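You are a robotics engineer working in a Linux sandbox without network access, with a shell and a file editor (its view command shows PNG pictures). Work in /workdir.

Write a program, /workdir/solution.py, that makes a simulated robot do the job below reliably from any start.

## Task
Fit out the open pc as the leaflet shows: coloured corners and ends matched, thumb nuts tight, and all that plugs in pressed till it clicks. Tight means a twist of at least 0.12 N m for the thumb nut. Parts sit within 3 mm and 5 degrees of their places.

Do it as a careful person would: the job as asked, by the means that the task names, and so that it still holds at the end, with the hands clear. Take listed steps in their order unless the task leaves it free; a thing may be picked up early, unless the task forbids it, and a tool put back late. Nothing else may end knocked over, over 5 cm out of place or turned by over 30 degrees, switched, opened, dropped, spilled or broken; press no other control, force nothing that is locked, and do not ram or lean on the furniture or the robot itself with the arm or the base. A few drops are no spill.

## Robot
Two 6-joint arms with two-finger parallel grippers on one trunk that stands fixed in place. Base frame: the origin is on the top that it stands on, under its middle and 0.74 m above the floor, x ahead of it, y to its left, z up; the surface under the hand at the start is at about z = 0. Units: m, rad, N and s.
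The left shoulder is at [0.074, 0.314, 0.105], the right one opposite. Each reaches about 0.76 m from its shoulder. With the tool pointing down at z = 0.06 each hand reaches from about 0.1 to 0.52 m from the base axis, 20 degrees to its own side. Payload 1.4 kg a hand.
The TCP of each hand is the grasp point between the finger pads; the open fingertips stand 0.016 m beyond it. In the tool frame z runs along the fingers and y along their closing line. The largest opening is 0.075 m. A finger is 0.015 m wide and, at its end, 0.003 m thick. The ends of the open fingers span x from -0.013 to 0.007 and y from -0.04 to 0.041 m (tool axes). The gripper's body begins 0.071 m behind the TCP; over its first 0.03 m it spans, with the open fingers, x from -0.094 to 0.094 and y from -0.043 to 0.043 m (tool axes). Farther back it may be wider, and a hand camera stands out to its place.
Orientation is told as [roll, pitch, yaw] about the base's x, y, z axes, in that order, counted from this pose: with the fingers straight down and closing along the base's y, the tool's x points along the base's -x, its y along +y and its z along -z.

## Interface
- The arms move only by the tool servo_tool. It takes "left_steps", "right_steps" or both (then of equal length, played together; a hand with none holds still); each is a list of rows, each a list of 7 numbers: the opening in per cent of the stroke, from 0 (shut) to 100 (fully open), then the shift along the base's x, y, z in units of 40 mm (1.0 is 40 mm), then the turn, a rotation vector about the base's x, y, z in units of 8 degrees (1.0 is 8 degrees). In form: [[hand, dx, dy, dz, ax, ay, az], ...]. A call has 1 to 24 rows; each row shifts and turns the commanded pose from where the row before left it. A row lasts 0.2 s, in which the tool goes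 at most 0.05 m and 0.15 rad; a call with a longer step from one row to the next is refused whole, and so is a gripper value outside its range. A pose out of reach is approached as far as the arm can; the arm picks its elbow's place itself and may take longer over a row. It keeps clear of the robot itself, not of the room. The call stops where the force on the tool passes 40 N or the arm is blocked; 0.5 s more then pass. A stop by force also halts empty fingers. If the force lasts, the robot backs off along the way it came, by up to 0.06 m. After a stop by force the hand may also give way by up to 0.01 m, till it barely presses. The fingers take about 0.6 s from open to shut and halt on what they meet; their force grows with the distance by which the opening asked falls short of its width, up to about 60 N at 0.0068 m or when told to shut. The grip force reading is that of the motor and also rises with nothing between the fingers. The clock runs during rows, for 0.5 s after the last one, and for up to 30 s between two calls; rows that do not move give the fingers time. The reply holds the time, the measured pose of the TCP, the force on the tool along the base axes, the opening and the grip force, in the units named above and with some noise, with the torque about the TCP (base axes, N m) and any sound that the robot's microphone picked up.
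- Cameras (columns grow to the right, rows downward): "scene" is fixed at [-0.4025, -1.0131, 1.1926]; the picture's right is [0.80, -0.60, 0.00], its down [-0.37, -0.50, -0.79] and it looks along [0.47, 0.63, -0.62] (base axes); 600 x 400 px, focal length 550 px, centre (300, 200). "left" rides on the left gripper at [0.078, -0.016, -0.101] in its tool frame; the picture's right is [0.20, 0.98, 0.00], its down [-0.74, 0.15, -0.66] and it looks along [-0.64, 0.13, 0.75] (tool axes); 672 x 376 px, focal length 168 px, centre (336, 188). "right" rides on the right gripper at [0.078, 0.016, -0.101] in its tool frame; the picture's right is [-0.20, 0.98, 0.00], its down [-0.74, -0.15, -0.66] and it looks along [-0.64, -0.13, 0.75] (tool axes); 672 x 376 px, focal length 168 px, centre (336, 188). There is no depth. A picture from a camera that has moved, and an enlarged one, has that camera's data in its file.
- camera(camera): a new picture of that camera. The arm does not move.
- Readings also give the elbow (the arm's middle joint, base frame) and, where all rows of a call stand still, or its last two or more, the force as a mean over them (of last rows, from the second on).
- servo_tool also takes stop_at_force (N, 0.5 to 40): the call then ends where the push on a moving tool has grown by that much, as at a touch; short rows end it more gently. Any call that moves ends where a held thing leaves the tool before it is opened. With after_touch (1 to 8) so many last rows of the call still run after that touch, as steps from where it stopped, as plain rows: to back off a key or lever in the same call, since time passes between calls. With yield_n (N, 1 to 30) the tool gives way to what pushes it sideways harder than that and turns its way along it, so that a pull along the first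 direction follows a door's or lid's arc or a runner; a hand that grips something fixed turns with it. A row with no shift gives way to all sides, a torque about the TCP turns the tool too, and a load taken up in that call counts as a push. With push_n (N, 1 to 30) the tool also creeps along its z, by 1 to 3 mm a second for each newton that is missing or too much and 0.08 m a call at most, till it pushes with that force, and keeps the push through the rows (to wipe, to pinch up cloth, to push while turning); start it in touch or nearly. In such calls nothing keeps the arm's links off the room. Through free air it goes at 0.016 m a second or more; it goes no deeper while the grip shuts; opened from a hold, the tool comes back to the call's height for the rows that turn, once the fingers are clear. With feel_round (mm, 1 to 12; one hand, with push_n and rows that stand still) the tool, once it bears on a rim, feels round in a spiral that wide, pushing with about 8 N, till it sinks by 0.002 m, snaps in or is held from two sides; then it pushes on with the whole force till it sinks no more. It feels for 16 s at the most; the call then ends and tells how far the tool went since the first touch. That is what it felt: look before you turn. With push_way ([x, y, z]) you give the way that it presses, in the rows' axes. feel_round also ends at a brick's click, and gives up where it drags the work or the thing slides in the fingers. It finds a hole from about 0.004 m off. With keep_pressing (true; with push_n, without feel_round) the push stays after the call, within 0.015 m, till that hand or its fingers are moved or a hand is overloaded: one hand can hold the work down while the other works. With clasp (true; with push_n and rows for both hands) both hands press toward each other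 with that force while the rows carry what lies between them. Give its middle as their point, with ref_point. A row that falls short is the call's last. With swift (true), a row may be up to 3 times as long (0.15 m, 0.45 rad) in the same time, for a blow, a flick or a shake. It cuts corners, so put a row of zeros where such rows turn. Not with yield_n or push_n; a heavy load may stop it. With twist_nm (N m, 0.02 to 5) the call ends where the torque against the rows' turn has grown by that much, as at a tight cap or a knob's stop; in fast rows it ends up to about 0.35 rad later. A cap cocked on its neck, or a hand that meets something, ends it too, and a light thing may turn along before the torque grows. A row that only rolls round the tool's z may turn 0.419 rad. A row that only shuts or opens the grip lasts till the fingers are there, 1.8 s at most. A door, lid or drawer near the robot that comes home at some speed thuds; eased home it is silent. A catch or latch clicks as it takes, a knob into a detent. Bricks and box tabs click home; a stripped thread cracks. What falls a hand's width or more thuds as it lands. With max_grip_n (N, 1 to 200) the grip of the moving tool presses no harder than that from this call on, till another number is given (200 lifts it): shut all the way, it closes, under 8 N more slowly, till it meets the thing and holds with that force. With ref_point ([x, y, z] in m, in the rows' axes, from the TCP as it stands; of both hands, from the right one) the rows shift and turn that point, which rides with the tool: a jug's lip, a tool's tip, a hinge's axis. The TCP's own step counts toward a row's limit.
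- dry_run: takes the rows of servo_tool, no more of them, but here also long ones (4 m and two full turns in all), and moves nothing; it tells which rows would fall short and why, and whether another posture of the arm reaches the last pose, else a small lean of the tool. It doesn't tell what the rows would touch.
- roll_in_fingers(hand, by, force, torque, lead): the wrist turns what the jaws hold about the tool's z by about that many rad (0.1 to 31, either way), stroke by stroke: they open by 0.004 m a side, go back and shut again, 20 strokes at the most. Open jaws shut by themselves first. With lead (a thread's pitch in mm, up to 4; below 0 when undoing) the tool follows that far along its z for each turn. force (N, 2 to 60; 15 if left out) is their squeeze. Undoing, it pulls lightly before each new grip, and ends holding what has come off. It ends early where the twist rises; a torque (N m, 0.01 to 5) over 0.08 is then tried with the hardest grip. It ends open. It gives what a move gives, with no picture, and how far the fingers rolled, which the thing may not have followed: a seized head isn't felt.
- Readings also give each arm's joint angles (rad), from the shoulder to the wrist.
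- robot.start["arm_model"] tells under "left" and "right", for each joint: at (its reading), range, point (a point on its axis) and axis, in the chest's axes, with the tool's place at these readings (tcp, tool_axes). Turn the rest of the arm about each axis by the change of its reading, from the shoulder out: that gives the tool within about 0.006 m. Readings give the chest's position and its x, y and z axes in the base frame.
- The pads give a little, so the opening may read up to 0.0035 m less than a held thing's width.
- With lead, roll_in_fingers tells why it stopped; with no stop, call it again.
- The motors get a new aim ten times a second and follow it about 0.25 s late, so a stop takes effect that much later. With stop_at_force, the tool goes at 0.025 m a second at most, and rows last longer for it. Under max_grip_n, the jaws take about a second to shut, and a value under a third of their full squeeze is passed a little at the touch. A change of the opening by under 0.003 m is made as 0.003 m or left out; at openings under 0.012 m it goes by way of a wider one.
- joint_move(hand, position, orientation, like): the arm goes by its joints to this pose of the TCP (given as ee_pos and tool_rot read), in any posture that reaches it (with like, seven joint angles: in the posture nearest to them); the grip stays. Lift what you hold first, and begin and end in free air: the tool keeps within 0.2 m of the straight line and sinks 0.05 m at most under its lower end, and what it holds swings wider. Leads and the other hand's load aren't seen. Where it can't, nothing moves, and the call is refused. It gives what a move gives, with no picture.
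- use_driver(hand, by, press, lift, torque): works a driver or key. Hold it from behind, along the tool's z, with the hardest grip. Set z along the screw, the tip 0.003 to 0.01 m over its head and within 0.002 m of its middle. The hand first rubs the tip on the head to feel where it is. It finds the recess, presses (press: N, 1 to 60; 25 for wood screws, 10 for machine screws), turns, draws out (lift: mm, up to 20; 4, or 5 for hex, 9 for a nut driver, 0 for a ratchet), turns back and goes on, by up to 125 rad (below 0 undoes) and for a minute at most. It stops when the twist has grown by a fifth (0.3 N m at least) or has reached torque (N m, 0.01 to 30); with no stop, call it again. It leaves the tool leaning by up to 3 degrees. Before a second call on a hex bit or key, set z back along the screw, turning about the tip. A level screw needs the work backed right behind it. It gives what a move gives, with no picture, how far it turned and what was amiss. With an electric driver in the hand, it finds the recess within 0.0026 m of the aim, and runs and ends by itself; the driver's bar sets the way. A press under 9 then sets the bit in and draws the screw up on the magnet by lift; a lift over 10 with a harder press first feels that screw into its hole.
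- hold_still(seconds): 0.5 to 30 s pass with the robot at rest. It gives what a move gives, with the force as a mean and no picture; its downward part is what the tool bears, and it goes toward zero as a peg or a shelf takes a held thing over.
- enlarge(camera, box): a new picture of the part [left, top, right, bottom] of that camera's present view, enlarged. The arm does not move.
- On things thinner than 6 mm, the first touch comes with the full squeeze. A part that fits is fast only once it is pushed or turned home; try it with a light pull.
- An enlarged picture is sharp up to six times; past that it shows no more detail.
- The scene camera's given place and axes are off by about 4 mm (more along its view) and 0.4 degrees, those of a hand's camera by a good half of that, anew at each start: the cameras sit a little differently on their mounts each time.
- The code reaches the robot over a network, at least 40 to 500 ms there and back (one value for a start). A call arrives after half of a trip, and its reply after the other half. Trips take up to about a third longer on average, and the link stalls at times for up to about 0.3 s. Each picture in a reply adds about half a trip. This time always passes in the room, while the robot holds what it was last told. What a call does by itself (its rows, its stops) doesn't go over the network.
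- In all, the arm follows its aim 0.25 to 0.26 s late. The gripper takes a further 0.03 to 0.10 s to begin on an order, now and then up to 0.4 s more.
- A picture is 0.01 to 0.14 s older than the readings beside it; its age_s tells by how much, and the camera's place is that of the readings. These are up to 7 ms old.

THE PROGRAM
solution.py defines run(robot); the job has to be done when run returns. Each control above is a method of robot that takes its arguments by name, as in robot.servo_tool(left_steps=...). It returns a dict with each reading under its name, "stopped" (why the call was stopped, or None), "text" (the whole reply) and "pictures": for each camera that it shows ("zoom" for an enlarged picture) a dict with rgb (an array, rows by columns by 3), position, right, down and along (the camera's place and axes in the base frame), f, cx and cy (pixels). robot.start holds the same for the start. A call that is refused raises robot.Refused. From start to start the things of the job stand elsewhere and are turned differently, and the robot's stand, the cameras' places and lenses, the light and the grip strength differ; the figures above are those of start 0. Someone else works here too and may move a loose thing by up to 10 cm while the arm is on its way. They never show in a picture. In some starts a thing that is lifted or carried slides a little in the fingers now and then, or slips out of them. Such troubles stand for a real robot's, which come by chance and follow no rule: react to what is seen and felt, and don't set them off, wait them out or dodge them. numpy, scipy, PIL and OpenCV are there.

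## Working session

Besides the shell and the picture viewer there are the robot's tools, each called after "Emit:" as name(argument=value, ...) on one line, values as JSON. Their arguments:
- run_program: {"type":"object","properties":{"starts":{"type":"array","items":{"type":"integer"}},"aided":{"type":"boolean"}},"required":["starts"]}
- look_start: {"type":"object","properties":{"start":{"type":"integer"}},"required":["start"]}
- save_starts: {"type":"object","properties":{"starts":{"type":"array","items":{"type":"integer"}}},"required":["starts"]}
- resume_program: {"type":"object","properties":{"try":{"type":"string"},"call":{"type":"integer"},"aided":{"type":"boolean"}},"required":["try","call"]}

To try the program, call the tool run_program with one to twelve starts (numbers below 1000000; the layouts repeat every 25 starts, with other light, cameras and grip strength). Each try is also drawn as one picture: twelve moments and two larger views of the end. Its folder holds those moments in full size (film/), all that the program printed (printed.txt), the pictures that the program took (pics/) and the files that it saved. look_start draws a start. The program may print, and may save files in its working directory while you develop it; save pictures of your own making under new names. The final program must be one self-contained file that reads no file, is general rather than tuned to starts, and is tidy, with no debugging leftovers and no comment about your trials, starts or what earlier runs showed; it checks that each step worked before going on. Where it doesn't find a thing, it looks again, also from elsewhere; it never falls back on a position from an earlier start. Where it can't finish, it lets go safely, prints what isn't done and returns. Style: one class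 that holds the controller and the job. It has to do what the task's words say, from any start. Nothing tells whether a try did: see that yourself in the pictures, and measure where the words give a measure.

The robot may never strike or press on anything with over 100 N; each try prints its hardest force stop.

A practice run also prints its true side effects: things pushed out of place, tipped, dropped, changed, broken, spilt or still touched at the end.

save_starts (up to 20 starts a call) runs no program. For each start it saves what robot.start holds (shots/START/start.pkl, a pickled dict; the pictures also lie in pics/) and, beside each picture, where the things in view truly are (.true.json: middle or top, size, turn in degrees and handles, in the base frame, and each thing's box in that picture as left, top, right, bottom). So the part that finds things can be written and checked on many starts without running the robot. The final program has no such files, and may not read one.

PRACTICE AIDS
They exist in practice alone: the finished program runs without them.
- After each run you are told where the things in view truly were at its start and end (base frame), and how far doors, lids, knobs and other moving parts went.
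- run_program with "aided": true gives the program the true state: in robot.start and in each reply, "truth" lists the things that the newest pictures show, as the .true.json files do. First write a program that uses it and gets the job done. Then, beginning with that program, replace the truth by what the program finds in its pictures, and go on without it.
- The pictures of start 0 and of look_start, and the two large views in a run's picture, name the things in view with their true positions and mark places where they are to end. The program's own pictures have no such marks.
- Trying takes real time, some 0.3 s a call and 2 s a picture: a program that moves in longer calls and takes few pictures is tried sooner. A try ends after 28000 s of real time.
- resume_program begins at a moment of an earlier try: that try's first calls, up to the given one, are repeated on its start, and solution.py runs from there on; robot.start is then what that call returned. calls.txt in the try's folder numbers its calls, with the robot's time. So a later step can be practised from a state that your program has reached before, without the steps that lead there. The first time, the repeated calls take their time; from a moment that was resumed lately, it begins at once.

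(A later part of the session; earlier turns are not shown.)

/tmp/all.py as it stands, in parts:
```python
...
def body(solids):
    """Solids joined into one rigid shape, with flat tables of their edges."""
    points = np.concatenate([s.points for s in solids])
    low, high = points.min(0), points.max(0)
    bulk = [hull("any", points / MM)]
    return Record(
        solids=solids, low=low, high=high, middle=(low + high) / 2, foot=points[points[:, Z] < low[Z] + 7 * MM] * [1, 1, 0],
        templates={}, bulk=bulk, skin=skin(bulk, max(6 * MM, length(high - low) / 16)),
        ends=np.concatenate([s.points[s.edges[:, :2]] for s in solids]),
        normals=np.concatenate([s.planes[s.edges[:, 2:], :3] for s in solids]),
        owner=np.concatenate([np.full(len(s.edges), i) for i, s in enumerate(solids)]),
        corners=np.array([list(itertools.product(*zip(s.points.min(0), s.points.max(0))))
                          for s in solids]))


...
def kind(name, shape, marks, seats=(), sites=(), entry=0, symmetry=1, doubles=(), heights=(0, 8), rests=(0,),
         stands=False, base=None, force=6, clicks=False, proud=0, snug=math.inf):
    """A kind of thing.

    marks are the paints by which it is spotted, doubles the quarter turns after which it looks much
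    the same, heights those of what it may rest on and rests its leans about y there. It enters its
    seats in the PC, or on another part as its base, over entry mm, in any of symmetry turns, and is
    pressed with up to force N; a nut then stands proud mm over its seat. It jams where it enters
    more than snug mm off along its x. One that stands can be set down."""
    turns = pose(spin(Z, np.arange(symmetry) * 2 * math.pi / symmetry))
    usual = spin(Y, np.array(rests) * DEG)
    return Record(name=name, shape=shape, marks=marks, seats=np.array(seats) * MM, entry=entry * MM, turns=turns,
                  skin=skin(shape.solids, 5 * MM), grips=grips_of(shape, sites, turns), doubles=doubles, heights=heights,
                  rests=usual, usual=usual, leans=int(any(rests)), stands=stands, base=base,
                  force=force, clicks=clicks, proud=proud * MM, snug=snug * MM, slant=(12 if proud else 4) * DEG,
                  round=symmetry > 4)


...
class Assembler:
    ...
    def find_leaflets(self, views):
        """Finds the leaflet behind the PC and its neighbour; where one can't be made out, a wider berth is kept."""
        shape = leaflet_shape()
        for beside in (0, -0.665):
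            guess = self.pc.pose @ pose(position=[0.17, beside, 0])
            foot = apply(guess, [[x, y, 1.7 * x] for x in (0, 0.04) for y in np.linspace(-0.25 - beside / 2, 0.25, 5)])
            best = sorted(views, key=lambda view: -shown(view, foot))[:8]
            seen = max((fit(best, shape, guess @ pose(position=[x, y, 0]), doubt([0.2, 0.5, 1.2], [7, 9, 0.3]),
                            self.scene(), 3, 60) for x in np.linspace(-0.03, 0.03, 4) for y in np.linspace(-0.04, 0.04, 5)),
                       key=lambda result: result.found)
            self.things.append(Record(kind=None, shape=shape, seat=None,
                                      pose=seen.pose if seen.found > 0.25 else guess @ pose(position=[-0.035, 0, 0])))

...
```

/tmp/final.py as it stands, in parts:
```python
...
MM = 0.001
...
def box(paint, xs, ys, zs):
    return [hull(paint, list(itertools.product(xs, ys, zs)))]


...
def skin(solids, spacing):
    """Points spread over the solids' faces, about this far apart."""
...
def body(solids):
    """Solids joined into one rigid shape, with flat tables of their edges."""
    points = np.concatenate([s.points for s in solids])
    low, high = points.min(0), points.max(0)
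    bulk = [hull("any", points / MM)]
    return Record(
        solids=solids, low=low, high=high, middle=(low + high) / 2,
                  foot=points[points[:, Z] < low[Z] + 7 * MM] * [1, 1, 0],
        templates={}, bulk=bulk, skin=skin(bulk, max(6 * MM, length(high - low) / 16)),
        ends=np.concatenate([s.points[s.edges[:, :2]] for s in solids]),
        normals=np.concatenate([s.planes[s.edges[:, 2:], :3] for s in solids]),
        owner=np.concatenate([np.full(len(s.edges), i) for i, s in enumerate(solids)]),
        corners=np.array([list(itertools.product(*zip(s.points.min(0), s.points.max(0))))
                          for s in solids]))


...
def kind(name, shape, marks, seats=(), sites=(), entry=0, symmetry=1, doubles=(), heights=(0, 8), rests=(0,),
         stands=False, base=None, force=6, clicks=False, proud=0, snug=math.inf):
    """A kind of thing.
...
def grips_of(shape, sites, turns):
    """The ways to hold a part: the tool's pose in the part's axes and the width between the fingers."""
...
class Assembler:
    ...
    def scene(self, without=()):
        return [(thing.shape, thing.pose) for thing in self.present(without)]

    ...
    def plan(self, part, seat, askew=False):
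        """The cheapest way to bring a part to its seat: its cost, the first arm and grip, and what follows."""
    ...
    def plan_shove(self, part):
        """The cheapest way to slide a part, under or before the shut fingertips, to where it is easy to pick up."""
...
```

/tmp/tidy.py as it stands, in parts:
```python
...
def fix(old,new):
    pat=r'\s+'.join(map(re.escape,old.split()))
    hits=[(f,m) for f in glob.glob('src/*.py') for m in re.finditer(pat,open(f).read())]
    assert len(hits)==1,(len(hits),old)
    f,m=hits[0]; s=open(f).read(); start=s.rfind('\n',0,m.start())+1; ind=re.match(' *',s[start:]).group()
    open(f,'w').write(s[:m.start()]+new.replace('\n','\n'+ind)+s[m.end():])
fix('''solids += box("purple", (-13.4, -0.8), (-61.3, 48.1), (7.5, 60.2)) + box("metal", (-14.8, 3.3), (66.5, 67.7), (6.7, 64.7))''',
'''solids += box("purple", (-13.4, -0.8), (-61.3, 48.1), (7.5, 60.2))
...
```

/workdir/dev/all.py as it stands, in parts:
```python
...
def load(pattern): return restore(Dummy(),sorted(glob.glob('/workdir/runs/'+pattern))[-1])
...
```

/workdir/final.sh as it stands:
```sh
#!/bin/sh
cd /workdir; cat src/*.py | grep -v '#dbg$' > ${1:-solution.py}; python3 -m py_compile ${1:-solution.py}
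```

```bash
cd /workdir && python3 - <<'E'
exec(open('/tmp/tidy.py').read().split("fix('''solids += box(\"purple\"")[0])
fix('''middle=(low + high) / 2, foot=points''','''middle=(low + high) / 2,\nfoot=points''')
fix('''skin=skin(shape.solids, 5 * MM), grips=grips_of(shape, sites, turns), doubles=doubles, heights=heights, rests=usual,''','''skin=skin(shape.solids, 5 * MM), grips=grips_of(shape, sites, turns), doubles=doubles,\nheights=heights, rests=usual,''')
fix('''self.scene(), 3, 60) for x in np.linspace(-0.03, 0.03, 4) for y in np.linspace(-0.04, 0.04, 5)),''','''self.scene(), 3, 60)@@for x in np.linspace(-0.03, 0.03, 4) for y in np.linspace(-0.04, 0.04, 5)),''')
for f in glob.glob('src/*.py'):
    s=open(f).read()
    if '@@' in s: open(f,'w').write(s.replace('@@','\n'+' '*24))
E
./final.sh /tmp/final.py; awk 'length>120' /tmp/final.py
cat > /tmp/k3.py <<'E'
exec(open('/workdir/dev/all.py').read())
for pat,i,j in (('058_start79/state_0292*',2,2),('058_start66/state_*after_2_0*',8,0),('058_start69/state_*after_1_0*',10,0),('058_start69/state_*after_1_0*',4,0),('058_start64/state_*after_1_0*',6,0),('058_start64/state_*after_1_0*',7,0)):
    a=load(pat); k=a.kinds[i]; seat=k.seats[j]; a.setbacks=[]; a.random=np.random.default_rng(3)
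    p=[p for p in a.things if p.kind and p.kind.name==k.name and p.seat is None and p.pose is not None][0]
    a.plan(p,seat); a.plan_shove(p)
E
python3 /tmp/k3.py > /tmp/o1.txt & SRC=/tmp/src_pre python3 /tmp/k3.py > /tmp/o2.txt; wait; cmp /tmp/o1.txt /tmp/o2.txt && cut -c1-120 /tmp/o1.txt; head -48 /tmp/final.py; grep -n "trace\|shot(\|save(\|_tb\|open(\|pickle\|#dbg" /tmp/final.py | head; grep -n "#" /tmp/final.py | grep -v "# ----" | cut -c1-150
```

```text
[292] plan thumb nut holds [0, 6] ends [0.4 7. ] cost 7.1 right hand_over
[292] shove thumb nut cost 9.6 left tip [ 172.8 -244.3    5. ] tilt 23 [26.   1.1  0. ]
[151] plan graphics card holds [21, 0] ends [0.3 inf] cost 10.1 left hand_over
[151] shove graphics card cost 9.1 left tip [202.5 477.6   5. ] tilt 3 [-15.1  14.6   0. ]
[115] plan power supply holds [0, 19] ends [0.7 0.6] cost 1.1 right insert
[115] shove power supply cost 9.7 right tip [ 518.7 -330.5   55.1] tilt 13 [-19.8  -2.7   0. ]
[115] plan small heat sink holds [0, 2] ends [0.6 2.5] cost 5.4 right insert
[115] shove small heat sink cost 10.2 right tip [ 615.9 -229.2   20. ] tilt 26 [-23.5   8.4   0. ]
[98] plan memory module holds [17, 0] ends [0.5 inf] cost 10.3 left hand_over
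[98] shove memory module cost 10.3 left tip [210.9 714.9  46.5] tilt 10 [25.   0.9  0. ]
[98] plan network card holds [14, 0] ends [0.3 inf] cost 10.4 left hand_over
[98] shove network card cost 9.0 left tip [118.9 483.6   5. ] tilt 0 [  9.6 -18.7   0. ]
"""Fits out the open PC as its leaflet shows, with two arms and their hand cameras.

Every thing is a small model of convex solids. The cameras lay these models on their pictures to
tell where things are, and the same models keep the hands clear of what stands around. Lengths are
in m, except in the models, which are in mm.
"""
import functools
import heapq
import itertools
import math
from types import SimpleNamespace as Record

import cv2
import numpy as np
from scipy.optimize import least_squares
from scipy.spatial import ConvexHull
from scipy.spatial.transform import Rotation

cv2.setNumThreads(1)
MM = 0.001
DEG = math.pi / 180
UP = np.array([0.0, 0.0, 1.0])
DOWNWARD = np.diag([-1.0, 1.0, -1.0])
X, Y, Z = range(3)


# ---------------------------------------------------------------- poses (singly or in stacks)

def spin(axis, angle):
    angle = np.asarray(angle, float)
    i, j = (axis + 1) % 3, (axis + 2) % 3
    out = np.zeros(angle.shape + (3, 3))
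    out[..., axis, axis] = 1
    out[..., i, i] = out[..., j, j] = np.cos(angle)
    out[..., j, i] = np.sin(angle)
    out[..., i, j] = -out[..., j, i]
    return out


def exp_rot(vector):
    return Rotation.from_rotvec(vector).as_matrix()


def log_rot(matrix):
    return Rotation.from_matrix(matrix).as_rotvec()


def pose(rotation=np.eye(3), position=(0, 0, 0)):
107:# Paints: log brightness against the table, two log colour ratios, and how far each may stray.
203:FIRM = 35.5    # N, a little under the force at which the arms stop by themselves
267:# The parts, each turned as it sits in the PC, with its origin under the middle of what plugs in.
1081:STIFFNESS = np.array([80, 80, 80, 10, 10, 10])    # N m for each rad by which a joint trails its command
1082:MOST_LEAD = np.array([0.19, 0.19, 0.19, 0.32, 0.4, 0.4])    # beyond which the robot takes an arm to be blocked
1083:FRICTION = np.array([0.5, 0.9, 1.2, 0.11, 0.08, 0.1])    # N m
1084:PLAY = np.array([2, 0.4, 0.2, 0.2, 0.4, 0.3]) * 1e-3    # how far each link trails its motor
1085:SAG = np.array([0, 0, 0, 0.054, 0.054, 0.054])    # rad for each m of lever of the gripper's weight
1089:TIP = 0.016    # from the TCP to the fingertips
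1090:PAD = np.array([0.0, 0.0, 0.009])    # where the fingers bear on a part
1091:SLACK = 0.005    # between each open finger and a part
1377:PECKS = np.array([0, 0, 0, 1.2, 1.5]) * MM    # how far beside its seat a part is aimed, touch after touch
1378:FEEL = 8    # N, with which a part is felt into its seat
1379:HOLD = 23    # N, with which the PC is held down against a pull
1381:TIGHT = 0.17    # N m
1382:CLEAR = 0.27    # the share of its edges that are found where a thing shows clearly
1383:THIN = 2.5 * MM    # a grip up to this width can't be told from an empty one by the opening
1384:REGRIP = 4    # what a change of grip costs a plan
1385:SETBACKS = 12    # borne in one step before it is given up
1386:PATIENCE = 7200    # s, after which the job is given up
1453:        self.clicks = 0    # heard so far, less the pops of what came out again
1454:        self.attempt = None    # the arm last sent to work, and its joint angles there
1455:        self.setbacks = []    # the attempts that failed in the step at hand
```

```bash
cd /workdir && cat dev/mock.py | cut -c1-220 | head -50; python3 -c "import pyflakes" 2>&1
```

```text
# flow test without the simulator: ideal arms, pictures drawn from the models
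exec(open('/workdir/dev/all.py').read())
import copy
class Mock:
    class Refused(Exception): pass
    def __init__(s,a):
        s.a=a; s.cmd={x.name:chain(x.side,x.joints).tool for x in a.arms}; s.w={x.name:x.width for x in a.arms}; s.held={x.name:None for x in a.arms}
        s.world=[Record(shape=t.shape,pose=t.pose.copy(),kind=t.kind,inn=False) for t in [a.pc]+a.things if t.pose is not None]; s.turn=0; s.start=s.reply()
    def tool(s,x): return s.a.links(x,unchain(x.side,s.cmd[x.name])).tool
    def reply(s,**k):
        r=dict(stopped=None,time_s=0,**k)
        for x in s.a.arms:
            T=s.cmd[x.name]; n=x.name
            r.update({n+'_ee_pos':T[:3,3],n+'_tool_rot':Rotation.from_matrix(T[:3,:3]@DOWNWARD).as_euler('xyz'),n+'_joint angles':np.insert(unchain(x.side,T),2,0),n+'_gripper_width':s.w[n],n+'_wrist_force':[0,0,0],n+'_ft
        return r
    def seat(s,t):
        P=s.world[0].pose
        for q in t.kind.seats:
            if length(apply(P,q)-t.pose[:3,3])<.006+t.kind.proud: return aligned(t.kind,P@pose(position=q),t.pose)
    def servo_tool(s,twist_nm=None,**k):
        (key,rows),=k.items(); n=key[:-6]; x=s.a.arms[n=='right']; out={}
        assert 1<=len(rows)<=24
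        for r in rows:
            if length(np.array(r[1:4]))*.04>.05 or length(np.array(r[4:]))*8*DEG>.15: raise s.Refused('long row')
        for r in rows:
            T=s.cmd[n]; s.cmd[n]=pose(exp_rot(np.array(r[4:])*8*DEG)@T[:3,:3],T[:3,3]+np.array(r[1:4])*.04); T=s.tool(x); o=r[0]/100*STROKE
            if o>0: s.w[n]=o; s.held[n]=None
            elif not s.held[n]:
                s.w[n]=0
                for t in s.world[1:]:
                    if t.kind and len(t.kind.seats):
                        p=apply(inverse(T)@t.pose,skin(t.shape.solids,.002)); p=p[(np.abs(p[:,0])<.007)&(np.abs(p[:,2]-.006)<.01)&(np.abs(p[:,1])<.04)]
                        if len(p): s.w[n]=np.ptp(p[:,1])-.001; s.held[n]=(t,inverse(T)@t.pose)
            if s.held[n] and not twist_nm:
                t,F=s.held[n]; t.pose=T@F; q=s.seat(t)
                if q is not None and t.pose[2,3]<q[2,3]+t.kind.proud:
                    d=q[2,3]+t.kind.proud-t.pose[2,3]; t.pose=shifted(t.pose,d*UP); s.held[n]=(t,inverse(T)@t.pose) if 0 else s.held[n]
                    if t.kind.clicks and not t.inn: t.inn=True; out['heard']='snap'
        r=s.reply(**out)
        if twist_nm:
            t=s.held[n][0]; q=s.seat(t); t.pose[2,3]=max(q[2,3],t.pose[2,3]-.001)
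            if t.pose[2,3]<=q[2,3]: r['stopped']='the torque grew'
        return r
    def joint_move(s,hand,position,orientation,like): s.cmd[hand]=pose(Rotation.from_euler('xyz',orientation).as_matrix()@DOWNWARD,position); return s.reply()
    def hold_still(s,seconds): return s.reply()
    def enlarge(s,camera,box):
        x=s.a.arms[camera=='right']; L=x.lens; z=L.size[0]/(box[2]-box[0]); T=s.tool(x); E=T@x.mount; o=s.a.other(x)
        v=Record(f=L.f*z,centre=(L.centre-box[:2])*z,size=L.size); px=pixel_grid(L.size,1).reshape(-1,2)
        scene=[(t.shape,t.pose) for t in s.world]+[(fingers_shape(round(s.w[x.name],4)),T),(hand_shape(o.side,round(s.w[o.name],4)),s.tool(o))]
        h=cast(v,[(sh,inverse(E)@f) for sh,f in scene],px); P=PAINT_TABLE[np.where(h.thing<0,1,np.where(h.paint==0,2,h.paint))]
Traceback (most recent call last):
  File "<string>", line 1, in <module>
    import pyflakes
ModuleNotFoundError: No module named 'pyflakes'
```

```bash
cd /workdir && ./final.sh && python3 - <<'E'
import symtable,builtins,ast
s=open('solution.py').read(); t=symtable.symtable(s,'s','exec'); G={x.get_name() for x in t.get_symbols() if x.is_assigned() or x.is_imported() or x.is_namespace()}
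used=set()
def walk(t):
    for x in t.get_symbols():
        if x.is_global() and x.is_referenced():
            used.add(x.get_name())
            if x.get_name() not in G and not hasattr(builtins,x.get_name()): print('UNDEF',t.get_name(),x.get_name())
    for c in t.get_children(): walk(c)
walk(t); print('unused globals',G-used)
tree=ast.parse(s); A={n.attr for n in ast.walk(tree) if isinstance(n,ast.Attribute)}
for c in tree.body:
    if isinstance(c,ast.ClassDef): print(c.name,'unused methods',[f.name for f in c.body if isinstance(f,ast.FunctionDef) and f.name not in A])
# unused locals
for f in ast.walk(tree):
    if isinstance(f,ast.FunctionDef):
        st={n.id for n in ast.walk(f) if isinstance(n,ast.Name) and isinstance(n.ctx,ast.Store)}|{a.arg for a in f.args.args}; ld={n.id for n in ast.walk(f) if isinstance(n,ast.Name) and isinstance(n.ctx,ast.Load)}
        if st-ld-{'_','self'}: print(f.name,st-ld-{'_'})
E
wc -l solution.py; cp -r src src_c18; cp solution.py /workdir/src_c18/final_solution.txt
```

```text
unused globals {'heapq', 'run'}
Trouble unused methods []
Impasse unused methods []
Assembler unused methods ['__init__']
3144 solution.py
```

```bash
cd /workdir && sed -i '/^import heapq$/d' src/a_head.py && grep -n heapq src/*.py exp/dev.py; ./final.sh && cp src/a_head.py src_c18/ && cp solution.py src_c18/final_solution.txt && grep -n "^class" -A3 solution.py | cut -c1-140
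```

```text
1435:class Trouble(Exception):
1436-    """A step did not go as planned."""
1437-
1438-
1439:class Impasse(Trouble):
1440-    """A trouble after which another try would do harm."""
1441-
1442-
1443:class Assembler:
1444-    """Drives both arms, keeps track of the things on the table and fits the parts into the PC."""
1445-
1446-    def __init__(self, robot):
```

Emit:
run_program(starts=[86,87,88,89,90,91,92,93,94,95,96,97])

```text
start 86: the program ran to its end; ended at 2686 s after 1228 calls; force stops 0; side effects: none; picture: runs/059_start86/film.png
truly, at the start (base frame, m): processor middle [0.261, 0.146, 0.023], turned -90.0 degrees; large heat sink middle [0.401, 0.146, 0.018], turned -91.0 degrees; white case fan middle [0.257, 0.04, 0.036], turned -90.0 degrees; power supply middle [0.519, 0.106, 0.028], turned 111.0 degrees; thumb nut middle [0.055, 0.167, 0.008], turned 91.0 degrees; thumb nut middle [0.176, 0.298, 0.008], turned -180.0 degrees; thumb nut middle [0.187, 0.133, 0.008], turned 177.0 degrees; thumb nut middle [0.661, 0.1, 0.008], turned -8.0 degrees; red cooler fan middle [0.393, 0.006, 0.008], turned -73.0 degrees; small heat sink middle [0.502, -0.016, 0.01], turned 179.0 degrees; memory module middle [0.236, 0.616, 0.029], turned -91.0 degrees; memory module middle [0.28, 0.616, 0.029], turned -91.0 degrees; graphics card middle [0.17, 0.617, 0.008], turned -112.0 degrees; network card middle [0.164, 0.48, 0.006], turned 7.0 degrees; disk drive middle [0.424, 0.615, 0.046], turned -91.0 degrees; disk drive middle [0.47, 0.614, 0.046], turned -91.0 degrees
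truly, at the end (base frame, m): large heat sink middle [0.416, 0.415, 0.041], turned -90.0 degrees; power supply middle [0.518, 0.107, 0.028], turned 113.0 degrees; thumb nut middle [0.38, 0.453, 0.049], turned 61.0 degrees; thumb nut middle [0.455, 0.453, 0.049], turned -122.0 degrees; thumb nut middle [0.455, 0.378, 0.049], turned -58.0 degrees; thumb nut middle [0.631, 0.099, 0.019], turned 177.0 degrees; red cooler fan middle [0.393, 0.006, 0.008], turned -73.0 degrees; small heat sink middle [0.502, -0.016, 0.01], turned 179.0 degrees; memory module middle [0.236, 0.616, 0.029], turned -91.0 degrees; memory module middle [0.28, 0.616, 0.029], turned -91.0 degrees; graphics card middle [0.17, 0.617, 0.008], turned -112.0 degrees; network card middle [0.164, 0.48, 0.006], turned 7.0 degrees; disk drive middle [0.424, 0.615, 0.046], turned -91.0 degrees; disk drive middle [0.47, 0.614, 0.046], turned -91.0 degrees; open pc middle [0.367, 0.37, 0.02], turned -90.0 degrees; number pad middle [0.366, -0.29, 0.008], turned -90.0 degrees
Trying again: the thumb nut lies where no grip was found for it.
Trying again: the thumb nut lies where no grip was found for it.
Trying again: the thumb nut lies where no grip was found for it.
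Trying again: the thumb nut lies where no grip was found for it.
Trying again: no thumb nut was found.
Trying again: the thumb nut lies where no grip was found for it.
Trying again: the thumb nut lies where no grip was found for it.
Trying again: the thumb nut lies where no grip was found for it.
Trying again: the thumb nut lies where no grip was found for it.
Trying again: the thumb nut lies where no grip was found for it.
Trying again: the thumb nut lies where no grip was found for it.
Trying again: the thumb nut lies where no grip was found for it.
Trying again: no thumb nut was found.
Stopped: no thumb nut was found. Not fitted: thumb nut, red cooler fan, small heat sink, case fan, memory module, memory module, network card, graphics card, disk drive, disk drive, power supply.

start 87: the program ran to its end; ended at 3705 s after 1541 calls; force stops 0; side effects: none; picture: runs/059_start87/film.png
truly, at the start (base frame, m): processor middle [0.273, -0.089, 0.023], turned -91.0 degrees; large heat sink middle [0.106, 0.085, 0.018], turned 97.0 degrees; white case fan middle [0.267, -0.195, 0.036], turned -91.0 degrees; power supply middle [0.41, -0.04, 0.028], turned 71.0 degrees; thumb nut middle [0.489, -0.276, 0.008], turned -158.0 degrees; thumb nut middle [0.106, -0.073, 0.008], turned 91.0 degrees; thumb nut middle [0.446, -0.111, 0.008], turned 174.0 degrees; thumb nut middle [0.445, -0.167, 0.008], turned -165.0 degrees; red cooler fan middle [0.554, -0.189, 0.008], turned 113.0 degrees; small heat sink middle [0.545, -0.063, 0.01], turned 116.0 degrees; memory module middle [0.25, 0.435, 0.029], turned -90.0 degrees; memory module middle [0.294, 0.435, 0.029], turned -90.0 degrees; graphics card middle [0.393, 0.506, 0.026], turned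 92.0 degrees; network card middle [0.221, 0.352, 0.015], turned -51.0 degrees; disk drive middle [0.438, 0.435, 0.046], turned -90.0 degrees; disk drive middle [0.484, 0.435, 0.046], turned -90.0 degrees
truly, at the end (base frame, m): large heat sink middle [0.417, 0.216, 0.041], turned 90.0 degrees; white case fan middle [0.418, 0.293, 0.04], turned 0.0 degrees; power supply middle [0.426, 0.07, 0.034], turned 90.0 degrees; thumb nut middle [0.456, 0.178, 0.049], turned 57.0 degrees; thumb nut middle [0.456, 0.253, 0.049], turned 66.0 degrees; thumb nut middle [0.381, 0.253, 0.049], turned -56.0 degrees; thumb nut middle [0.381, 0.178, 0.049], turned 25.0 degrees; red cooler fan middle [0.417, 0.216, 0.059], turned -90.0 degrees; small heat sink middle [0.29, 0.137, 0.023], turned 90.0 degrees; memory module middle [0.39, 0.124, 0.033], turned 0.0 degrees; memory module middle [0.389, 0.15, 0.033], turned 0.0 degrees; graphics card middle [0.338, 0.24, 0.046], turned -90.0 degrees; network card middle [0.286, 0.268, 0.042], turned -91.0 degrees; disk drive middle [0.316, 0.088, 0.044], turned 0.0 degrees; disk drive middle [0.316, 0.052, 0.044], turned 0.0 degrees; two key cap middle [0.276, -0.392, 0.006], turned -108.0 degrees
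Trying again: the processor does not go home.
Trying again: the large heat sink is not where it was.
Trying again: the small heat sink slipped out of the fingers.
The PC is fitted out.

start 88: the program ran to its end; ended at 3421 s after 1460 calls; force stops 0; side effects: none; picture: runs/059_start88/film.png
truly, at the start (base frame, m): processor middle [0.188, -0.174, 0.023], turned -76.0 degrees; large heat sink middle [0.412, -0.156, 0.018], turned -97.0 degrees; white case fan middle [0.209, -0.278, 0.036], turned -76.0 degrees; power supply middle [0.533, -0.214, 0.028], turned -144.0 degrees; thumb nut middle [0.157, 0.049, 0.008], turned 142.0 degrees; thumb nut middle [0.225, -0.15, 0.016], turned 118.0 degrees; thumb nut middle [0.198, -0.223, 0.016], turned -130.0 degrees; thumb nut middle [0.178, -0.055, 0.008], turned 24.0 degrees; red cooler fan middle [0.369, -0.27, 0.008], turned 154.0 degrees; small heat sink middle [0.45, -0.322, 0.01], turned -147.0 degrees; memory module middle [0.223, 0.331, 0.029], turned -92.0 degrees; memory module middle [0.267, 0.329, 0.029], turned -92.0 degrees; graphics card middle [0.515, 0.154, 0.008], turned -91.0 degrees; network card middle [0.18, 0.178, 0.006], turned -72.0 degrees; disk drive middle [0.411, 0.324, 0.046], turned -92.0 degrees; disk drive middle [0.457, 0.322, 0.046], turned -92.0 degrees
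truly, at the end (base frame, m): large heat sink middle [0.417, 0.115, 0.041], turned -90.0 degrees; white case fan middle [0.418, 0.194, 0.04], turned 0.0 degrees; power supply middle [0.425, -0.029, 0.034], turned -90.0 degrees; thumb nut middle [0.38, 0.078, 0.049], turned -16.0 degrees; thumb nut middle [0.455, 0.153, 0.049], turned 160.0 degrees; thumb nut middle [0.38, 0.153, 0.049], turned -166.0 degrees; thumb nut middle [0.455, 0.078, 0.049], turned -120.0 degrees; red cooler fan middle [0.417, 0.115, 0.059], turned 0.0 degrees; small heat sink middle [0.29, 0.037, 0.023], turned -89.0 degrees; memory module middle [0.39, 0.024, 0.033], turned 0.0 degrees; memory module middle [0.39, 0.05, 0.033], turned 0.0 degrees; graphics card middle [0.338, 0.14, 0.046], turned -90.0 degrees; network card middle [0.286, 0.169, 0.042], turned -90.0 degrees; disk drive middle [0.316, -0.012, 0.044], turned 0.0 degrees; disk drive middle [0.316, -0.048, 0.044], turned 0.0 degrees; one key cap middle [0.279, -0.386, 0.006], turned -71.0 degrees
The PC is fitted out.

start 89: the program ran to its end; ended at 3925 s after 1736 calls; force stops 0; side effects: none; picture: runs/059_start89/film.png
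truly, at the start (base frame, m): processor middle [0.273, 0.132, 0.023], turned -89.0 degrees; large heat sink middle [0.122, 0.136, 0.018], turned -18.0 degrees; white case fan middle [0.27, 0.026, 0.036], turned -89.0 degrees; power supply middle [0.473, 0.12, 0.028], turned -24.0 degrees; thumb nut middle [0.109, 0.015, 0.008], turned 2.0 degrees; thumb nut middle [0.158, 0.235, 0.008], turned 56.0 degrees; thumb nut middle [0.396, 0.136, 0.008], turned 92.0 degrees; thumb nut middle [0.151, 0.277, 0.008], turned -119.0 degrees; red cooler fan middle [0.405, 0.004, 0.008], turned 33.0 degrees; small heat sink middle [0.534, 0.017, 0.01], turned -4.0 degrees; memory module middle [0.198, 0.72, 0.029], turned -111.0 degrees; memory module middle [0.239, 0.704, 0.029], turned -111.0 degrees; graphics card middle [0.511, 0.473, 0.008], turned -90.0 degrees; network card middle [0.161, 0.433, 0.006], turned -65.0 degrees; disk drive middle [0.373, 0.652, 0.046], turned -111.0 degrees; disk drive middle [0.416, 0.635, 0.046], turned -111.0 degrees
truly, at the end (base frame, m): large heat sink middle [0.417, 0.415, 0.041], turned 91.0 degrees; white case fan middle [0.418, 0.492, 0.04], turned 0.0 degrees; power supply middle [0.424, 0.269, 0.034], turned 90.0 degrees; thumb nut middle [0.455, 0.377, 0.049], turned -17.0 degrees; thumb nut middle [0.455, 0.452, 0.049], turned -177.0 degrees; thumb nut middle [0.38, 0.452, 0.049], turned 74.0 degrees; thumb nut middle [0.38, 0.377, 0.049], turned 82.0 degrees; red cooler fan middle [0.417, 0.415, 0.059], turned 91.0 degrees; small heat sink middle [0.289, 0.337, 0.023], turned 90.0 degrees; memory module middle [0.389, 0.35, 0.032], turned 0.0 degrees; memory module middle [0.39, 0.324, 0.033], turned 0.0 degrees; graphics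 card middle [0.338, 0.439, 0.046], turned -90.0 degrees; network card middle [0.286, 0.468, 0.042], turned -90.0 degrees; disk drive middle [0.315, 0.252, 0.044], turned 0.0 degrees; disk drive middle [0.315, 0.288, 0.044], turned 0.0 degrees; open pc middle [0.367, 0.37, 0.02], turned -90.0 degrees
Trying again: the memory module jammed and was drawn out again.
Trying again: the disk drive was missed by the fingers.
The PC is fitted out.

start 90: the program ran to its end; ended at 3539 s after 1571 calls; force stops 0; side effects: none; picture: runs/059_start90/film.png
truly, at the start (base frame, m): processor middle [0.172, -0.173, 0.023], turned -51.0 degrees; large heat sink middle [0.432, -0.216, 0.018], turned 82.0 degrees; white case fan middle [0.235, -0.258, 0.036], turned -51.0 degrees; power supply middle [0.571, -0.291, 0.028], turned -91.0 degrees; thumb nut middle [0.177, 0.064, 0.008], turned -84.0 degrees; thumb nut middle [0.461, -0.109, 0.008], turned 119.0 degrees; thumb nut middle [0.508, -0.08, 0.008], turned -103.0 degrees; thumb nut middle [0.485, -0.4, 0.008], turned 17.0 degrees; red cooler fan middle [0.553, -0.201, 0.008], turned 43.0 degrees; small heat sink middle [0.151, -0.029, 0.01], turned -37.0 degrees; memory module middle [0.25, 0.335, 0.029], turned -90.0 degrees; memory module middle [0.294, 0.335, 0.029], turned -90.0 degrees; graphics card middle [0.193, 0.35, 0.008], turned 86.0 degrees; network card middle [0.57, 0.327, 0.006], turned -152.0 degrees; disk drive middle [0.438, 0.335, 0.046], turned -90.0 degrees; disk drive middle [0.484, 0.335, 0.046], turned -90.0 degrees
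truly, at the end (base frame, m): large heat sink middle [0.417, 0.116, 0.041], turned 90.0 degrees; white case fan middle [0.417, 0.193, 0.04], turned -1.0 degrees; power supply middle [0.424, -0.03, 0.034], turned -90.0 degrees; thumb nut middle [0.455, 0.078, 0.049], turned -152.0 degrees; thumb nut middle [0.455, 0.153, 0.049], turned -148.0 degrees; thumb nut middle [0.38, 0.153, 0.049], turned -60.0 degrees; thumb nut middle [0.38, 0.078, 0.049], turned 19.0 degrees; red cooler fan middle [0.417, 0.116, 0.059], turned -90.0 degrees; small heat sink middle [0.289, 0.037, 0.023], turned 90.0 degrees; memory module middle [0.389, 0.024, 0.033], turned 0.0 degrees; memory module middle [0.39, 0.05, 0.033], turned 0.0 degrees; graphics card middle [0.337, 0.14, 0.046], turned -90.0 degrees; network card middle [0.285, 0.168, 0.042], turned -91.0 degrees; disk drive middle [0.316, -0.012, 0.044], turned 0.0 degrees; disk drive middle [0.316, -0.048, 0.044], turned 0.0 degrees; one key cap middle [0.279, -0.386, 0.006], turned -71.0 degrees
Trying again: the red cooler fan is not where it was.
Trying again: the network card was missed by the fingers.
The PC is fitted out.

start 91: the program ran to its end; ended at 3625 s after 1662 calls; force stops 0; side effects: none; picture: runs/059_start91/film.png
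truly, at the start (base frame, m): processor middle [0.272, 0.167, 0.023], turned -91.0 degrees; large heat sink middle [0.428, 0.149, 0.018], turned -95.0 degrees; white case fan middle [0.267, 0.061, 0.036], turned -91.0 degrees; power supply middle [0.637, 0.058, 0.028], turned -36.0 degrees; thumb nut middle [0.172, 0.45, 0.008], turned -118.0 degrees; thumb nut middle [0.093, 0.101, 0.008], turned 174.0 degrees; thumb nut middle [0.018, 0.134, 0.008], turned 142.0 degrees; red cooler fan middle [0.39, 0.004, 0.008], turned -94.0 degrees; small heat sink middle [0.558, 0.076, 0.01], turned -75.0 degrees; memory module middle [0.249, 0.642, 0.029], turned -89.0 degrees; memory module middle [0.292, 0.643, 0.029], turned -89.0 degrees; graphics card middle [0.16, 0.511, 0.008], turned 3.0 degrees; network card middle [0.17, 0.665, 0.006], turned -163.0 degrees; disk drive middle [0.436, 0.645, 0.046], turned -89.0 degrees; disk drive middle [0.482, 0.646, 0.046], turned -89.0 degrees; number pad middle [0.366, -0.29, 0.008], turned -90.0 degrees
truly, at the end (base frame, m): large heat sink middle [0.415, 0.416, 0.041], turned -90.0 degrees; white case fan middle [0.416, 0.493, 0.04], turned 0.0 degrees; power supply middle [0.424, 0.27, 0.034], turned 90.0 degrees; thumb nut middle [0.379, 0.378, 0.049], turned -18.0 degrees; thumb nut middle [0.454, 0.378, 0.049], turned -28.0 degrees; thumb nut middle [0.379, 0.453, 0.049], turned -132.0 degrees; thumb nut middle [0.454, 0.453, 0.049], turned -151.0 degrees; red cooler fan middle [0.415, 0.416, 0.059], turned -89.0 degrees; small heat sink middle [0.289, 0.337, 0.023], turned -89.0 degrees; memory module middle [0.389, 0.324, 0.032], turned 0.0 degrees; memory module middle [0.389, 0.35, 0.033], turned 0.0 degrees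; graphics card middle [0.336, 0.44, 0.046], turned -90.0 degrees; network card middle [0.284, 0.468, 0.042], turned -90.0 degrees; disk drive middle [0.315, 0.288, 0.044], turned 1.0 degrees; disk drive middle [0.316, 0.252, 0.044], turned 0.0 degrees; open pc middle [0.367, 0.37, 0.02], turned -90.0 degrees
The PC is fitted out.

start 92: the program ran to its end; ended at 3677 s after 1660 calls; force stops 0; side effects: none; picture: runs/059_start92/film.png
truly, at the start (base frame, m): processor middle [0.261, -0.354, 0.023], turned -90.0 degrees; large heat sink middle [0.402, -0.383, 0.018], turned 85.0 degrees; white case fan middle [0.257, -0.46, 0.036], turned -90.0 degrees; power supply middle [0.499, -0.39, 0.028], turned 1.0 degrees; thumb nut middle [0.257, -0.293, 0.011], turned 64.0 degrees; thumb nut middle [0.176, -0.217, 0.008], turned 131.0 degrees; thumb nut middle [0.182, -0.422, 0.008], turned 136.0 degrees; thumb nut middle [0.164, -0.274, 0.008], turned 65.0 degrees; red cooler fan middle [0.437, -0.511, 0.008], turned 151.0 degrees; small heat sink middle [0.621, -0.379, 0.01], turned -144.0 degrees; memory module middle [0.254, 0.165, 0.029], turned -95.0 degrees; memory module middle [0.297, 0.161, 0.029], turned -95.0 degrees; graphics card middle [0.168, 0.039, 0.008], turned 25.0 degrees; network card middle [0.165, 0.182, 0.006], turned 1.0 degrees; disk drive middle [0.441, 0.148, 0.046], turned -95.0 degrees; disk drive middle [0.487, 0.143, 0.046], turned -95.0 degrees
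truly, at the end (base frame, m): large heat sink middle [0.416, -0.085, 0.041], turned 90.0 degrees; white case fan middle [0.417, -0.008, 0.04], turned 0.0 degrees; power supply middle [0.424, -0.23, 0.034], turned 89.0 degrees; thumb nut middle [0.455, -0.123, 0.049], turned -109.0 degrees; thumb nut middle [0.455, -0.048, 0.049], turned -8.0 degrees; thumb nut middle [0.38, -0.122, 0.049], turned -149.0 degrees; thumb nut middle [0.38, -0.047, 0.049], turned -5.0 degrees; red cooler fan middle [0.416, -0.085, 0.059], turned 180.0 degrees; small heat sink middle [0.289, -0.163, 0.023], turned -90.0 degrees; memory module middle [0.388, -0.15, 0.033], turned 0.0 degrees; memory module middle [0.388, -0.176, 0.033], turned 0.0 degrees; graphics card middle [0.337, -0.06, 0.046], turned -90.0 degrees; network card middle [0.285, -0.032, 0.042], turned -90.0 degrees; disk drive middle [0.315, -0.212, 0.044], turned 0.0 degrees; disk drive middle [0.315, -0.248, 0.044], turned 0.0 degrees; purple usb lead middle [0.212, 0.46, 0.003]
Trying again: the thumb nut is not where it was.
The PC is fitted out.

start 93: the program ran to its end; ended at 3892 s after 1694 calls; force stops 0; side effects: none; picture: runs/059_start93/film.png
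truly, at the start (base frame, m): processor middle [0.182, 0.026, 0.023], turned -87.0 degrees; large heat sink middle [0.411, 0.034, 0.018], turned -82.0 degrees; white case fan middle [0.183, -0.08, 0.036], turned -87.0 degrees; power supply middle [0.505, 0.052, 0.028], turned 1.0 degrees; thumb nut middle [0.154, 0.318, 0.008], turned -46.0 degrees; thumb nut middle [0.348, -0.113, 0.008], turned -127.0 degrees; thumb nut middle [0.498, 0.134, 0.008], turned 100.0 degrees; thumb nut middle [0.163, 0.247, 0.008], turned -133.0 degrees; red cooler fan middle [0.535, -0.115, 0.008], turned -48.0 degrees; small heat sink middle [0.572, -0.005, 0.01], turned -8.0 degrees; memory module middle [0.133, 0.514, 0.029], turned -91.0 degrees; memory module middle [0.177, 0.513, 0.029], turned -91.0 degrees; graphics card middle [0.092, 0.596, 0.013], turned -127.0 degrees; network card middle [0.218, 0.516, 0.039], turned -91.0 degrees; disk drive middle [0.321, 0.51, 0.046], turned -91.0 degrees; disk drive middle [0.367, 0.509, 0.046], turned -91.0 degrees
truly, at the end (base frame, m): large heat sink middle [0.417, 0.315, 0.041], turned -90.0 degrees; white case fan middle [0.417, 0.393, 0.04], turned -179.0 degrees; power supply middle [0.425, 0.17, 0.034], turned 90.0 degrees; thumb nut middle [0.38, 0.353, 0.049], turned 105.0 degrees; thumb nut middle [0.455, 0.353, 0.049], turned -145.0 degrees; thumb nut middle [0.38, 0.278, 0.049], turned 121.0 degrees; thumb nut middle [0.455, 0.278, 0.049], turned -9.0 degrees; red cooler fan middle [0.417, 0.315, 0.059], turned 90.0 degrees; memory module middle [0.39, 0.224, 0.032], turned 0.0 degrees; memory module middle [0.39, 0.25, 0.033], turned 0.0 degrees; graphics card middle [0.338, 0.34, 0.046], turned -90.0 degrees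; network card middle [0.286, 0.368, 0.042], turned -90.0 degrees; disk drive middle [0.316, 0.152, 0.044], turned 0.0 degrees; disk drive middle [0.316, 0.188, 0.044], turned 0.0 degrees; slotted foam holder middle [0.252, 0.512, 0.014], turned -91.0 degrees; number pad middle [0.366, -0.39, 0.008], turned -90.0 degrees
Trying again: the thumb nut is not where it was.
Trying again: the thumb nut is not where it was.
The PC is fitted out.

start 94: the program ran to its end; ended at 4280 s after 1774 calls; force stops 0; side effects: none; picture: runs/059_start94/film.png
truly, at the start (base frame, m): large heat sink middle [0.418, -0.194, 0.018], turned -87.0 degrees; white case fan middle [0.257, -0.26, 0.036], turned -90.0 degrees; power supply middle [0.52, -0.332, 0.028], turned -94.0 degrees; thumb nut middle [0.203, 0.039, 0.008], turned -9.0 degrees; thumb nut middle [0.515, 0.033, 0.008], turned 89.0 degrees; thumb nut middle [0.191, -0.347, 0.008], turned 36.0 degrees; thumb nut middle [0.328, -0.144, 0.015], turned 2.0 degrees; small heat sink middle [0.619, -0.231, 0.01], turned -169.0 degrees; memory module middle [0.218, 0.352, 0.029], turned -79.0 degrees; memory module middle [0.261, 0.36, 0.029], turned -79.0 degrees; graphics card middle [0.355, 0.379, 0.043], turned -79.0 degrees; network card middle [0.175, 0.117, 0.006], turned -79.0 degrees; disk drive middle [0.403, 0.387, 0.046], turned -79.0 degrees; disk drive middle [0.448, 0.395, 0.046], turned -79.0 degrees; plus key cap middle [0.424, -0.381, 0.006], turned -82.0 degrees; slotted foam holder middle [0.334, 0.374, 0.014], turned -79.0 degrees
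truly, at the end (base frame, m): large heat sink middle [0.417, 0.116, 0.041], turned -90.0 degrees; white case fan middle [0.417, 0.194, 0.04], turned 0.0 degrees; power supply middle [0.426, -0.029, 0.034], turned -89.0 degrees; thumb nut middle [0.455, 0.153, 0.049], turned 30.0 degrees; thumb nut middle [0.381, 0.078, 0.049], turned 84.0 degrees; thumb nut middle [0.456, 0.078, 0.049], turned -50.0 degrees; thumb nut middle [0.38, 0.153, 0.049], turned 86.0 degrees; red cooler fan middle [0.417, 0.116, 0.059], turned 0.0 degrees; small heat sink middle [0.29, 0.037, 0.023], turned -90.0 degrees; memory module middle [0.39, 0.025, 0.032], turned 0.0 degrees; memory module middle [0.391, 0.051, 0.033], turned 0.0 degrees; graphics card middle [0.338, 0.14, 0.046], turned -90.0 degrees; network card middle [0.286, 0.168, 0.042], turned -90.0 degrees; disk drive middle [0.317, -0.012, 0.044], turned 0.0 degrees; disk drive middle [0.317, -0.048, 0.044], turned 0.0 degrees; three key cap middle [0.279, -0.436, 0.006], turned -68.0 degrees
Trying again: the memory module jammed and was drawn out again.
The PC is fitted out.

start 95: the program ran to its end; ended at 3770 s after 1662 calls; force stops 0; side effects: none; picture: runs/059_start95/film.png
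truly, at the start (base frame, m): processor middle [0.185, -0.052, 0.023], turned -106.0 degrees; large heat sink middle [0.432, -0.041, 0.018], turned 175.0 degrees; white case fan middle [0.153, -0.153, 0.036], turned -106.0 degrees; power supply middle [0.579, -0.107, 0.028], turned -100.0 degrees; thumb nut middle [0.214, 0.114, 0.008], turned -118.0 degrees; thumb nut middle [0.294, -0.251, 0.008], turned 163.0 degrees; thumb nut middle [0.341, -0.079, 0.008], turned -83.0 degrees; red cooler fan middle [0.384, -0.215, 0.008], turned 142.0 degrees; small heat sink middle [0.302, -0.172, 0.01], turned 151.0 degrees; memory module middle [0.259, 0.507, 0.029], turned -105.0 degrees; memory module middle [0.302, 0.496, 0.029], turned -105.0 degrees; graphics card middle [0.582, 0.467, 0.012], turned -52.0 degrees; network card middle [0.444, 0.558, 0.013], turned -32.0 degrees; disk drive middle [0.441, 0.46, 0.046], turned -105.0 degrees; disk drive middle [0.485, 0.449, 0.046], turned -105.0 degrees; plus key cap middle [0.424, -0.281, 0.006], turned -82.0 degrees
truly, at the end (base frame, m): large heat sink middle [0.416, 0.216, 0.041], turned -89.0 degrees; white case fan middle [0.416, 0.294, 0.04], turned 0.0 degrees; power supply middle [0.425, 0.071, 0.034], turned -90.0 degrees; thumb nut middle [0.455, 0.179, 0.049], turned -61.0 degrees; thumb nut middle [0.38, 0.253, 0.049], turned -55.0 degrees; thumb nut middle [0.38, 0.178, 0.049], turned 27.0 degrees; thumb nut middle [0.455, 0.254, 0.049], turned 85.0 degrees; red cooler fan middle [0.416, 0.216, 0.059], turned 91.0 degrees; memory module middle [0.39, 0.151, 0.032], turned 0.0 degrees; memory module middle [0.39, 0.125, 0.032], turned 0.0 degrees; graphics card middle [0.337, 0.24, 0.046], turned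 -90.0 degrees; network card middle [0.285, 0.269, 0.042], turned -91.0 degrees; disk drive middle [0.316, 0.089, 0.044], turned 1.0 degrees; disk drive middle [0.316, 0.053, 0.044], turned 0.0 degrees; two key cap middle [0.276, -0.392, 0.006], turned -108.0 degrees; three key cap middle [0.279, -0.336, 0.006], turned -68.0 degrees
The PC is fitted out.

start 96: the program ran to its end; ended at 6168 s after 2452 calls; force stops 0; side effects: none; picture: runs/059_start96/film.png
truly, at the start (base frame, m): processor middle [0.246, -0.26, 0.023], turned -86.0 degrees; large heat sink middle [0.399, -0.24, 0.018], turned -83.0 degrees; white case fan middle [0.25, -0.366, 0.036], turned -86.0 degrees; power supply middle [0.5, -0.257, 0.028], turned -3.0 degrees; thumb nut middle [0.139, -0.247, 0.008], turned 131.0 degrees; thumb nut middle [0.308, -0.399, 0.016], turned -30.0 degrees; thumb nut middle [0.639, -0.331, 0.008], turned -146.0 degrees; thumb nut middle [0.32, -0.466, 0.008], turned -65.0 degrees; red cooler fan middle [0.397, -0.402, 0.008], turned 159.0 degrees; small heat sink middle [0.525, -0.358, 0.01], turned -151.0 degrees; memory module middle [0.184, 0.248, 0.029], turned -86.0 degrees; memory module middle [0.228, 0.251, 0.029], turned -86.0 degrees; graphics card middle [0.288, 0.356, 0.038], turned -102.0 degrees; network card middle [0.481, 0.322, 0.006], turned -151.0 degrees; disk drive middle [0.371, 0.262, 0.046], turned -86.0 degrees; disk drive middle [0.417, 0.266, 0.046], turned -86.0 degrees
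truly, at the end (base frame, m): large heat sink middle [0.417, 0.015, 0.041], turned -90.0 degrees; white case fan middle [0.417, 0.093, 0.04], turned 0.0 degrees; power supply middle [0.426, -0.129, 0.034], turned 90.0 degrees; thumb nut middle [0.455, 0.053, 0.049], turned 145.0 degrees; thumb nut middle [0.455, -0.022, 0.049], turned -67.0 degrees; thumb nut middle [0.38, -0.022, 0.049], turned -172.0 degrees; thumb nut middle [0.38, 0.053, 0.049], turned -56.0 degrees; red cooler fan middle [0.417, 0.015, 0.059], turned -90.0 degrees; small heat sink middle [0.29, -0.063, 0.023], turned 90.0 degrees; memory module middle [0.39, -0.076, 0.033], turned 0.0 degrees; memory module middle [0.39, -0.05, 0.033], turned 0.0 degrees; graphics card middle [0.337, 0.04, 0.046], turned -90.0 degrees; network card middle [0.285, 0.068, 0.042], turned -90.0 degrees; disk drive middle [0.316, -0.112, 0.044], turned 1.0 degrees; disk drive middle [0.316, -0.148, 0.044], turned 0.0 degrees; one key cap middle [0.279, -0.486, 0.006], turned -71.0 degrees
Trying again: the thumb nut is not where it was.
Trying again: the thumb nut is not where it was.
Trying again: the thumb nut could not be made out in the fingers.
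Trying again: the thumb nut is not where it was.
Trying again: the thumb nut is not where it was.
Trying again: the thumb nut is not where it was.
Trying again: the thumb nut is not where it was.
Trying again: no thumb nut was found.
Trying again: the small heat sink could not be made out in the fingers.
Trying again: the network card could not be made out in the fingers.
Trying again: the network card does not go home.
Trying again: the graphics card is not where it was.
The PC is fitted out.

start 97: the program ran to its end; ended at 2981 s after 1379 calls; force stops 0; side effects: none; picture: runs/059_start97/film.png
truly, at the start (base frame, m): processor middle [0.275, -0.087, 0.023], turned -90.0 degrees; large heat sink middle [0.427, -0.069, 0.018], turned -78.0 degrees; white case fan middle [0.271, -0.193, 0.036], turned -90.0 degrees; power supply middle [0.572, -0.124, 0.028], turned 93.0 degrees; thumb nut middle [0.115, -0.071, 0.008], turned -63.0 degrees; thumb nut middle [0.222, 0.161, 0.008], turned 46.0 degrees; thumb nut middle [0.51, 0.028, 0.008], turned 26.0 degrees; thumb nut middle [0.448, -0.222, 0.008], turned -166.0 degrees; red cooler fan middle [0.156, 0.089, 0.008], turned 76.0 degrees; small heat sink middle [0.465, -0.154, 0.01], turned -179.0 degrees; memory module middle [0.259, 0.475, 0.029], turned -90.0 degrees; memory module middle [0.303, 0.475, 0.029], turned -90.0 degrees; graphics card middle [0.189, 0.432, 0.008], turned 97.0 degrees; network card middle [0.18, 0.282, 0.006], turned -125.0 degrees; disk drive middle [0.447, 0.476, 0.046], turned -90.0 degrees; disk drive middle [0.493, 0.477, 0.046], turned -90.0 degrees
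truly, at the end (base frame, m): large heat sink middle [0.417, 0.215, 0.041], turned -90.0 degrees; white case fan middle [0.417, 0.293, 0.04], turned 0.0 degrees; power supply middle [0.424, 0.07, 0.034], turned 90.0 degrees; thumb nut middle [0.455, 0.178, 0.049], turned -56.0 degrees; thumb nut middle [0.455, 0.253, 0.049], turned -144.0 degrees; thumb nut middle [0.38, 0.178, 0.049], turned 21.0 degrees; thumb nut middle [0.38, 0.253, 0.049], turned -55.0 degrees; red cooler fan middle [0.417, 0.215, 0.059], turned -180.0 degrees; small heat sink middle [0.289, 0.137, 0.023], turned 90.0 degrees; memory module middle [0.389, 0.124, 0.032], turned 0.0 degrees; memory module middle [0.389, 0.15, 0.033], turned 0.0 degrees; graphics card middle [0.337, 0.24, 0.046], turned -90.0 degrees; network card middle [0.285, 0.268, 0.042], turned -91.0 degrees; disk drive middle [0.315, 0.088, 0.044], turned 0.0 degrees; disk drive middle [0.315, 0.052, 0.044], turned 0.0 degrees; two key cap middle [0.276, -0.392, 0.006], turned -108.0 degrees
Trying again: the thumb nut was missed by the fingers.
The PC is fitted out.
```

```bash
cd /workdir && ls runs/059_start93 runs/059_start93/film && ls runs/059_start93/pics | wc -l && ls runs/059_start93/pics | tail -4 && tail -5 runs/059_start93/calls.txt | cut -c1-200; df -h /workdir | tail -1
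```

```text
runs/059_start93:
calls.txt
film
film.png
pics
printed.txt
solution.py

runs/059_start93/film:
00_0s.png
01_78s.png
02_136s.png
03_325s.png
04_650s.png
05_1009s.png
06_1264s.png
07_1730s.png
08_2360s.png
09_3056s.png
10_3389s.png
11_3892s.png
706
985_zoom.json
985_zoom.png
988_zoom.json
988_zoom.png
1690 3880.9 s joint_move
1691 3883.8 s servo_tool
1692 3885.7 s servo_tool
1693 3886.6 s joint_move
1694 3891.8 s servo_tool
/dev/vda        252G   20G   62G  25% /
```

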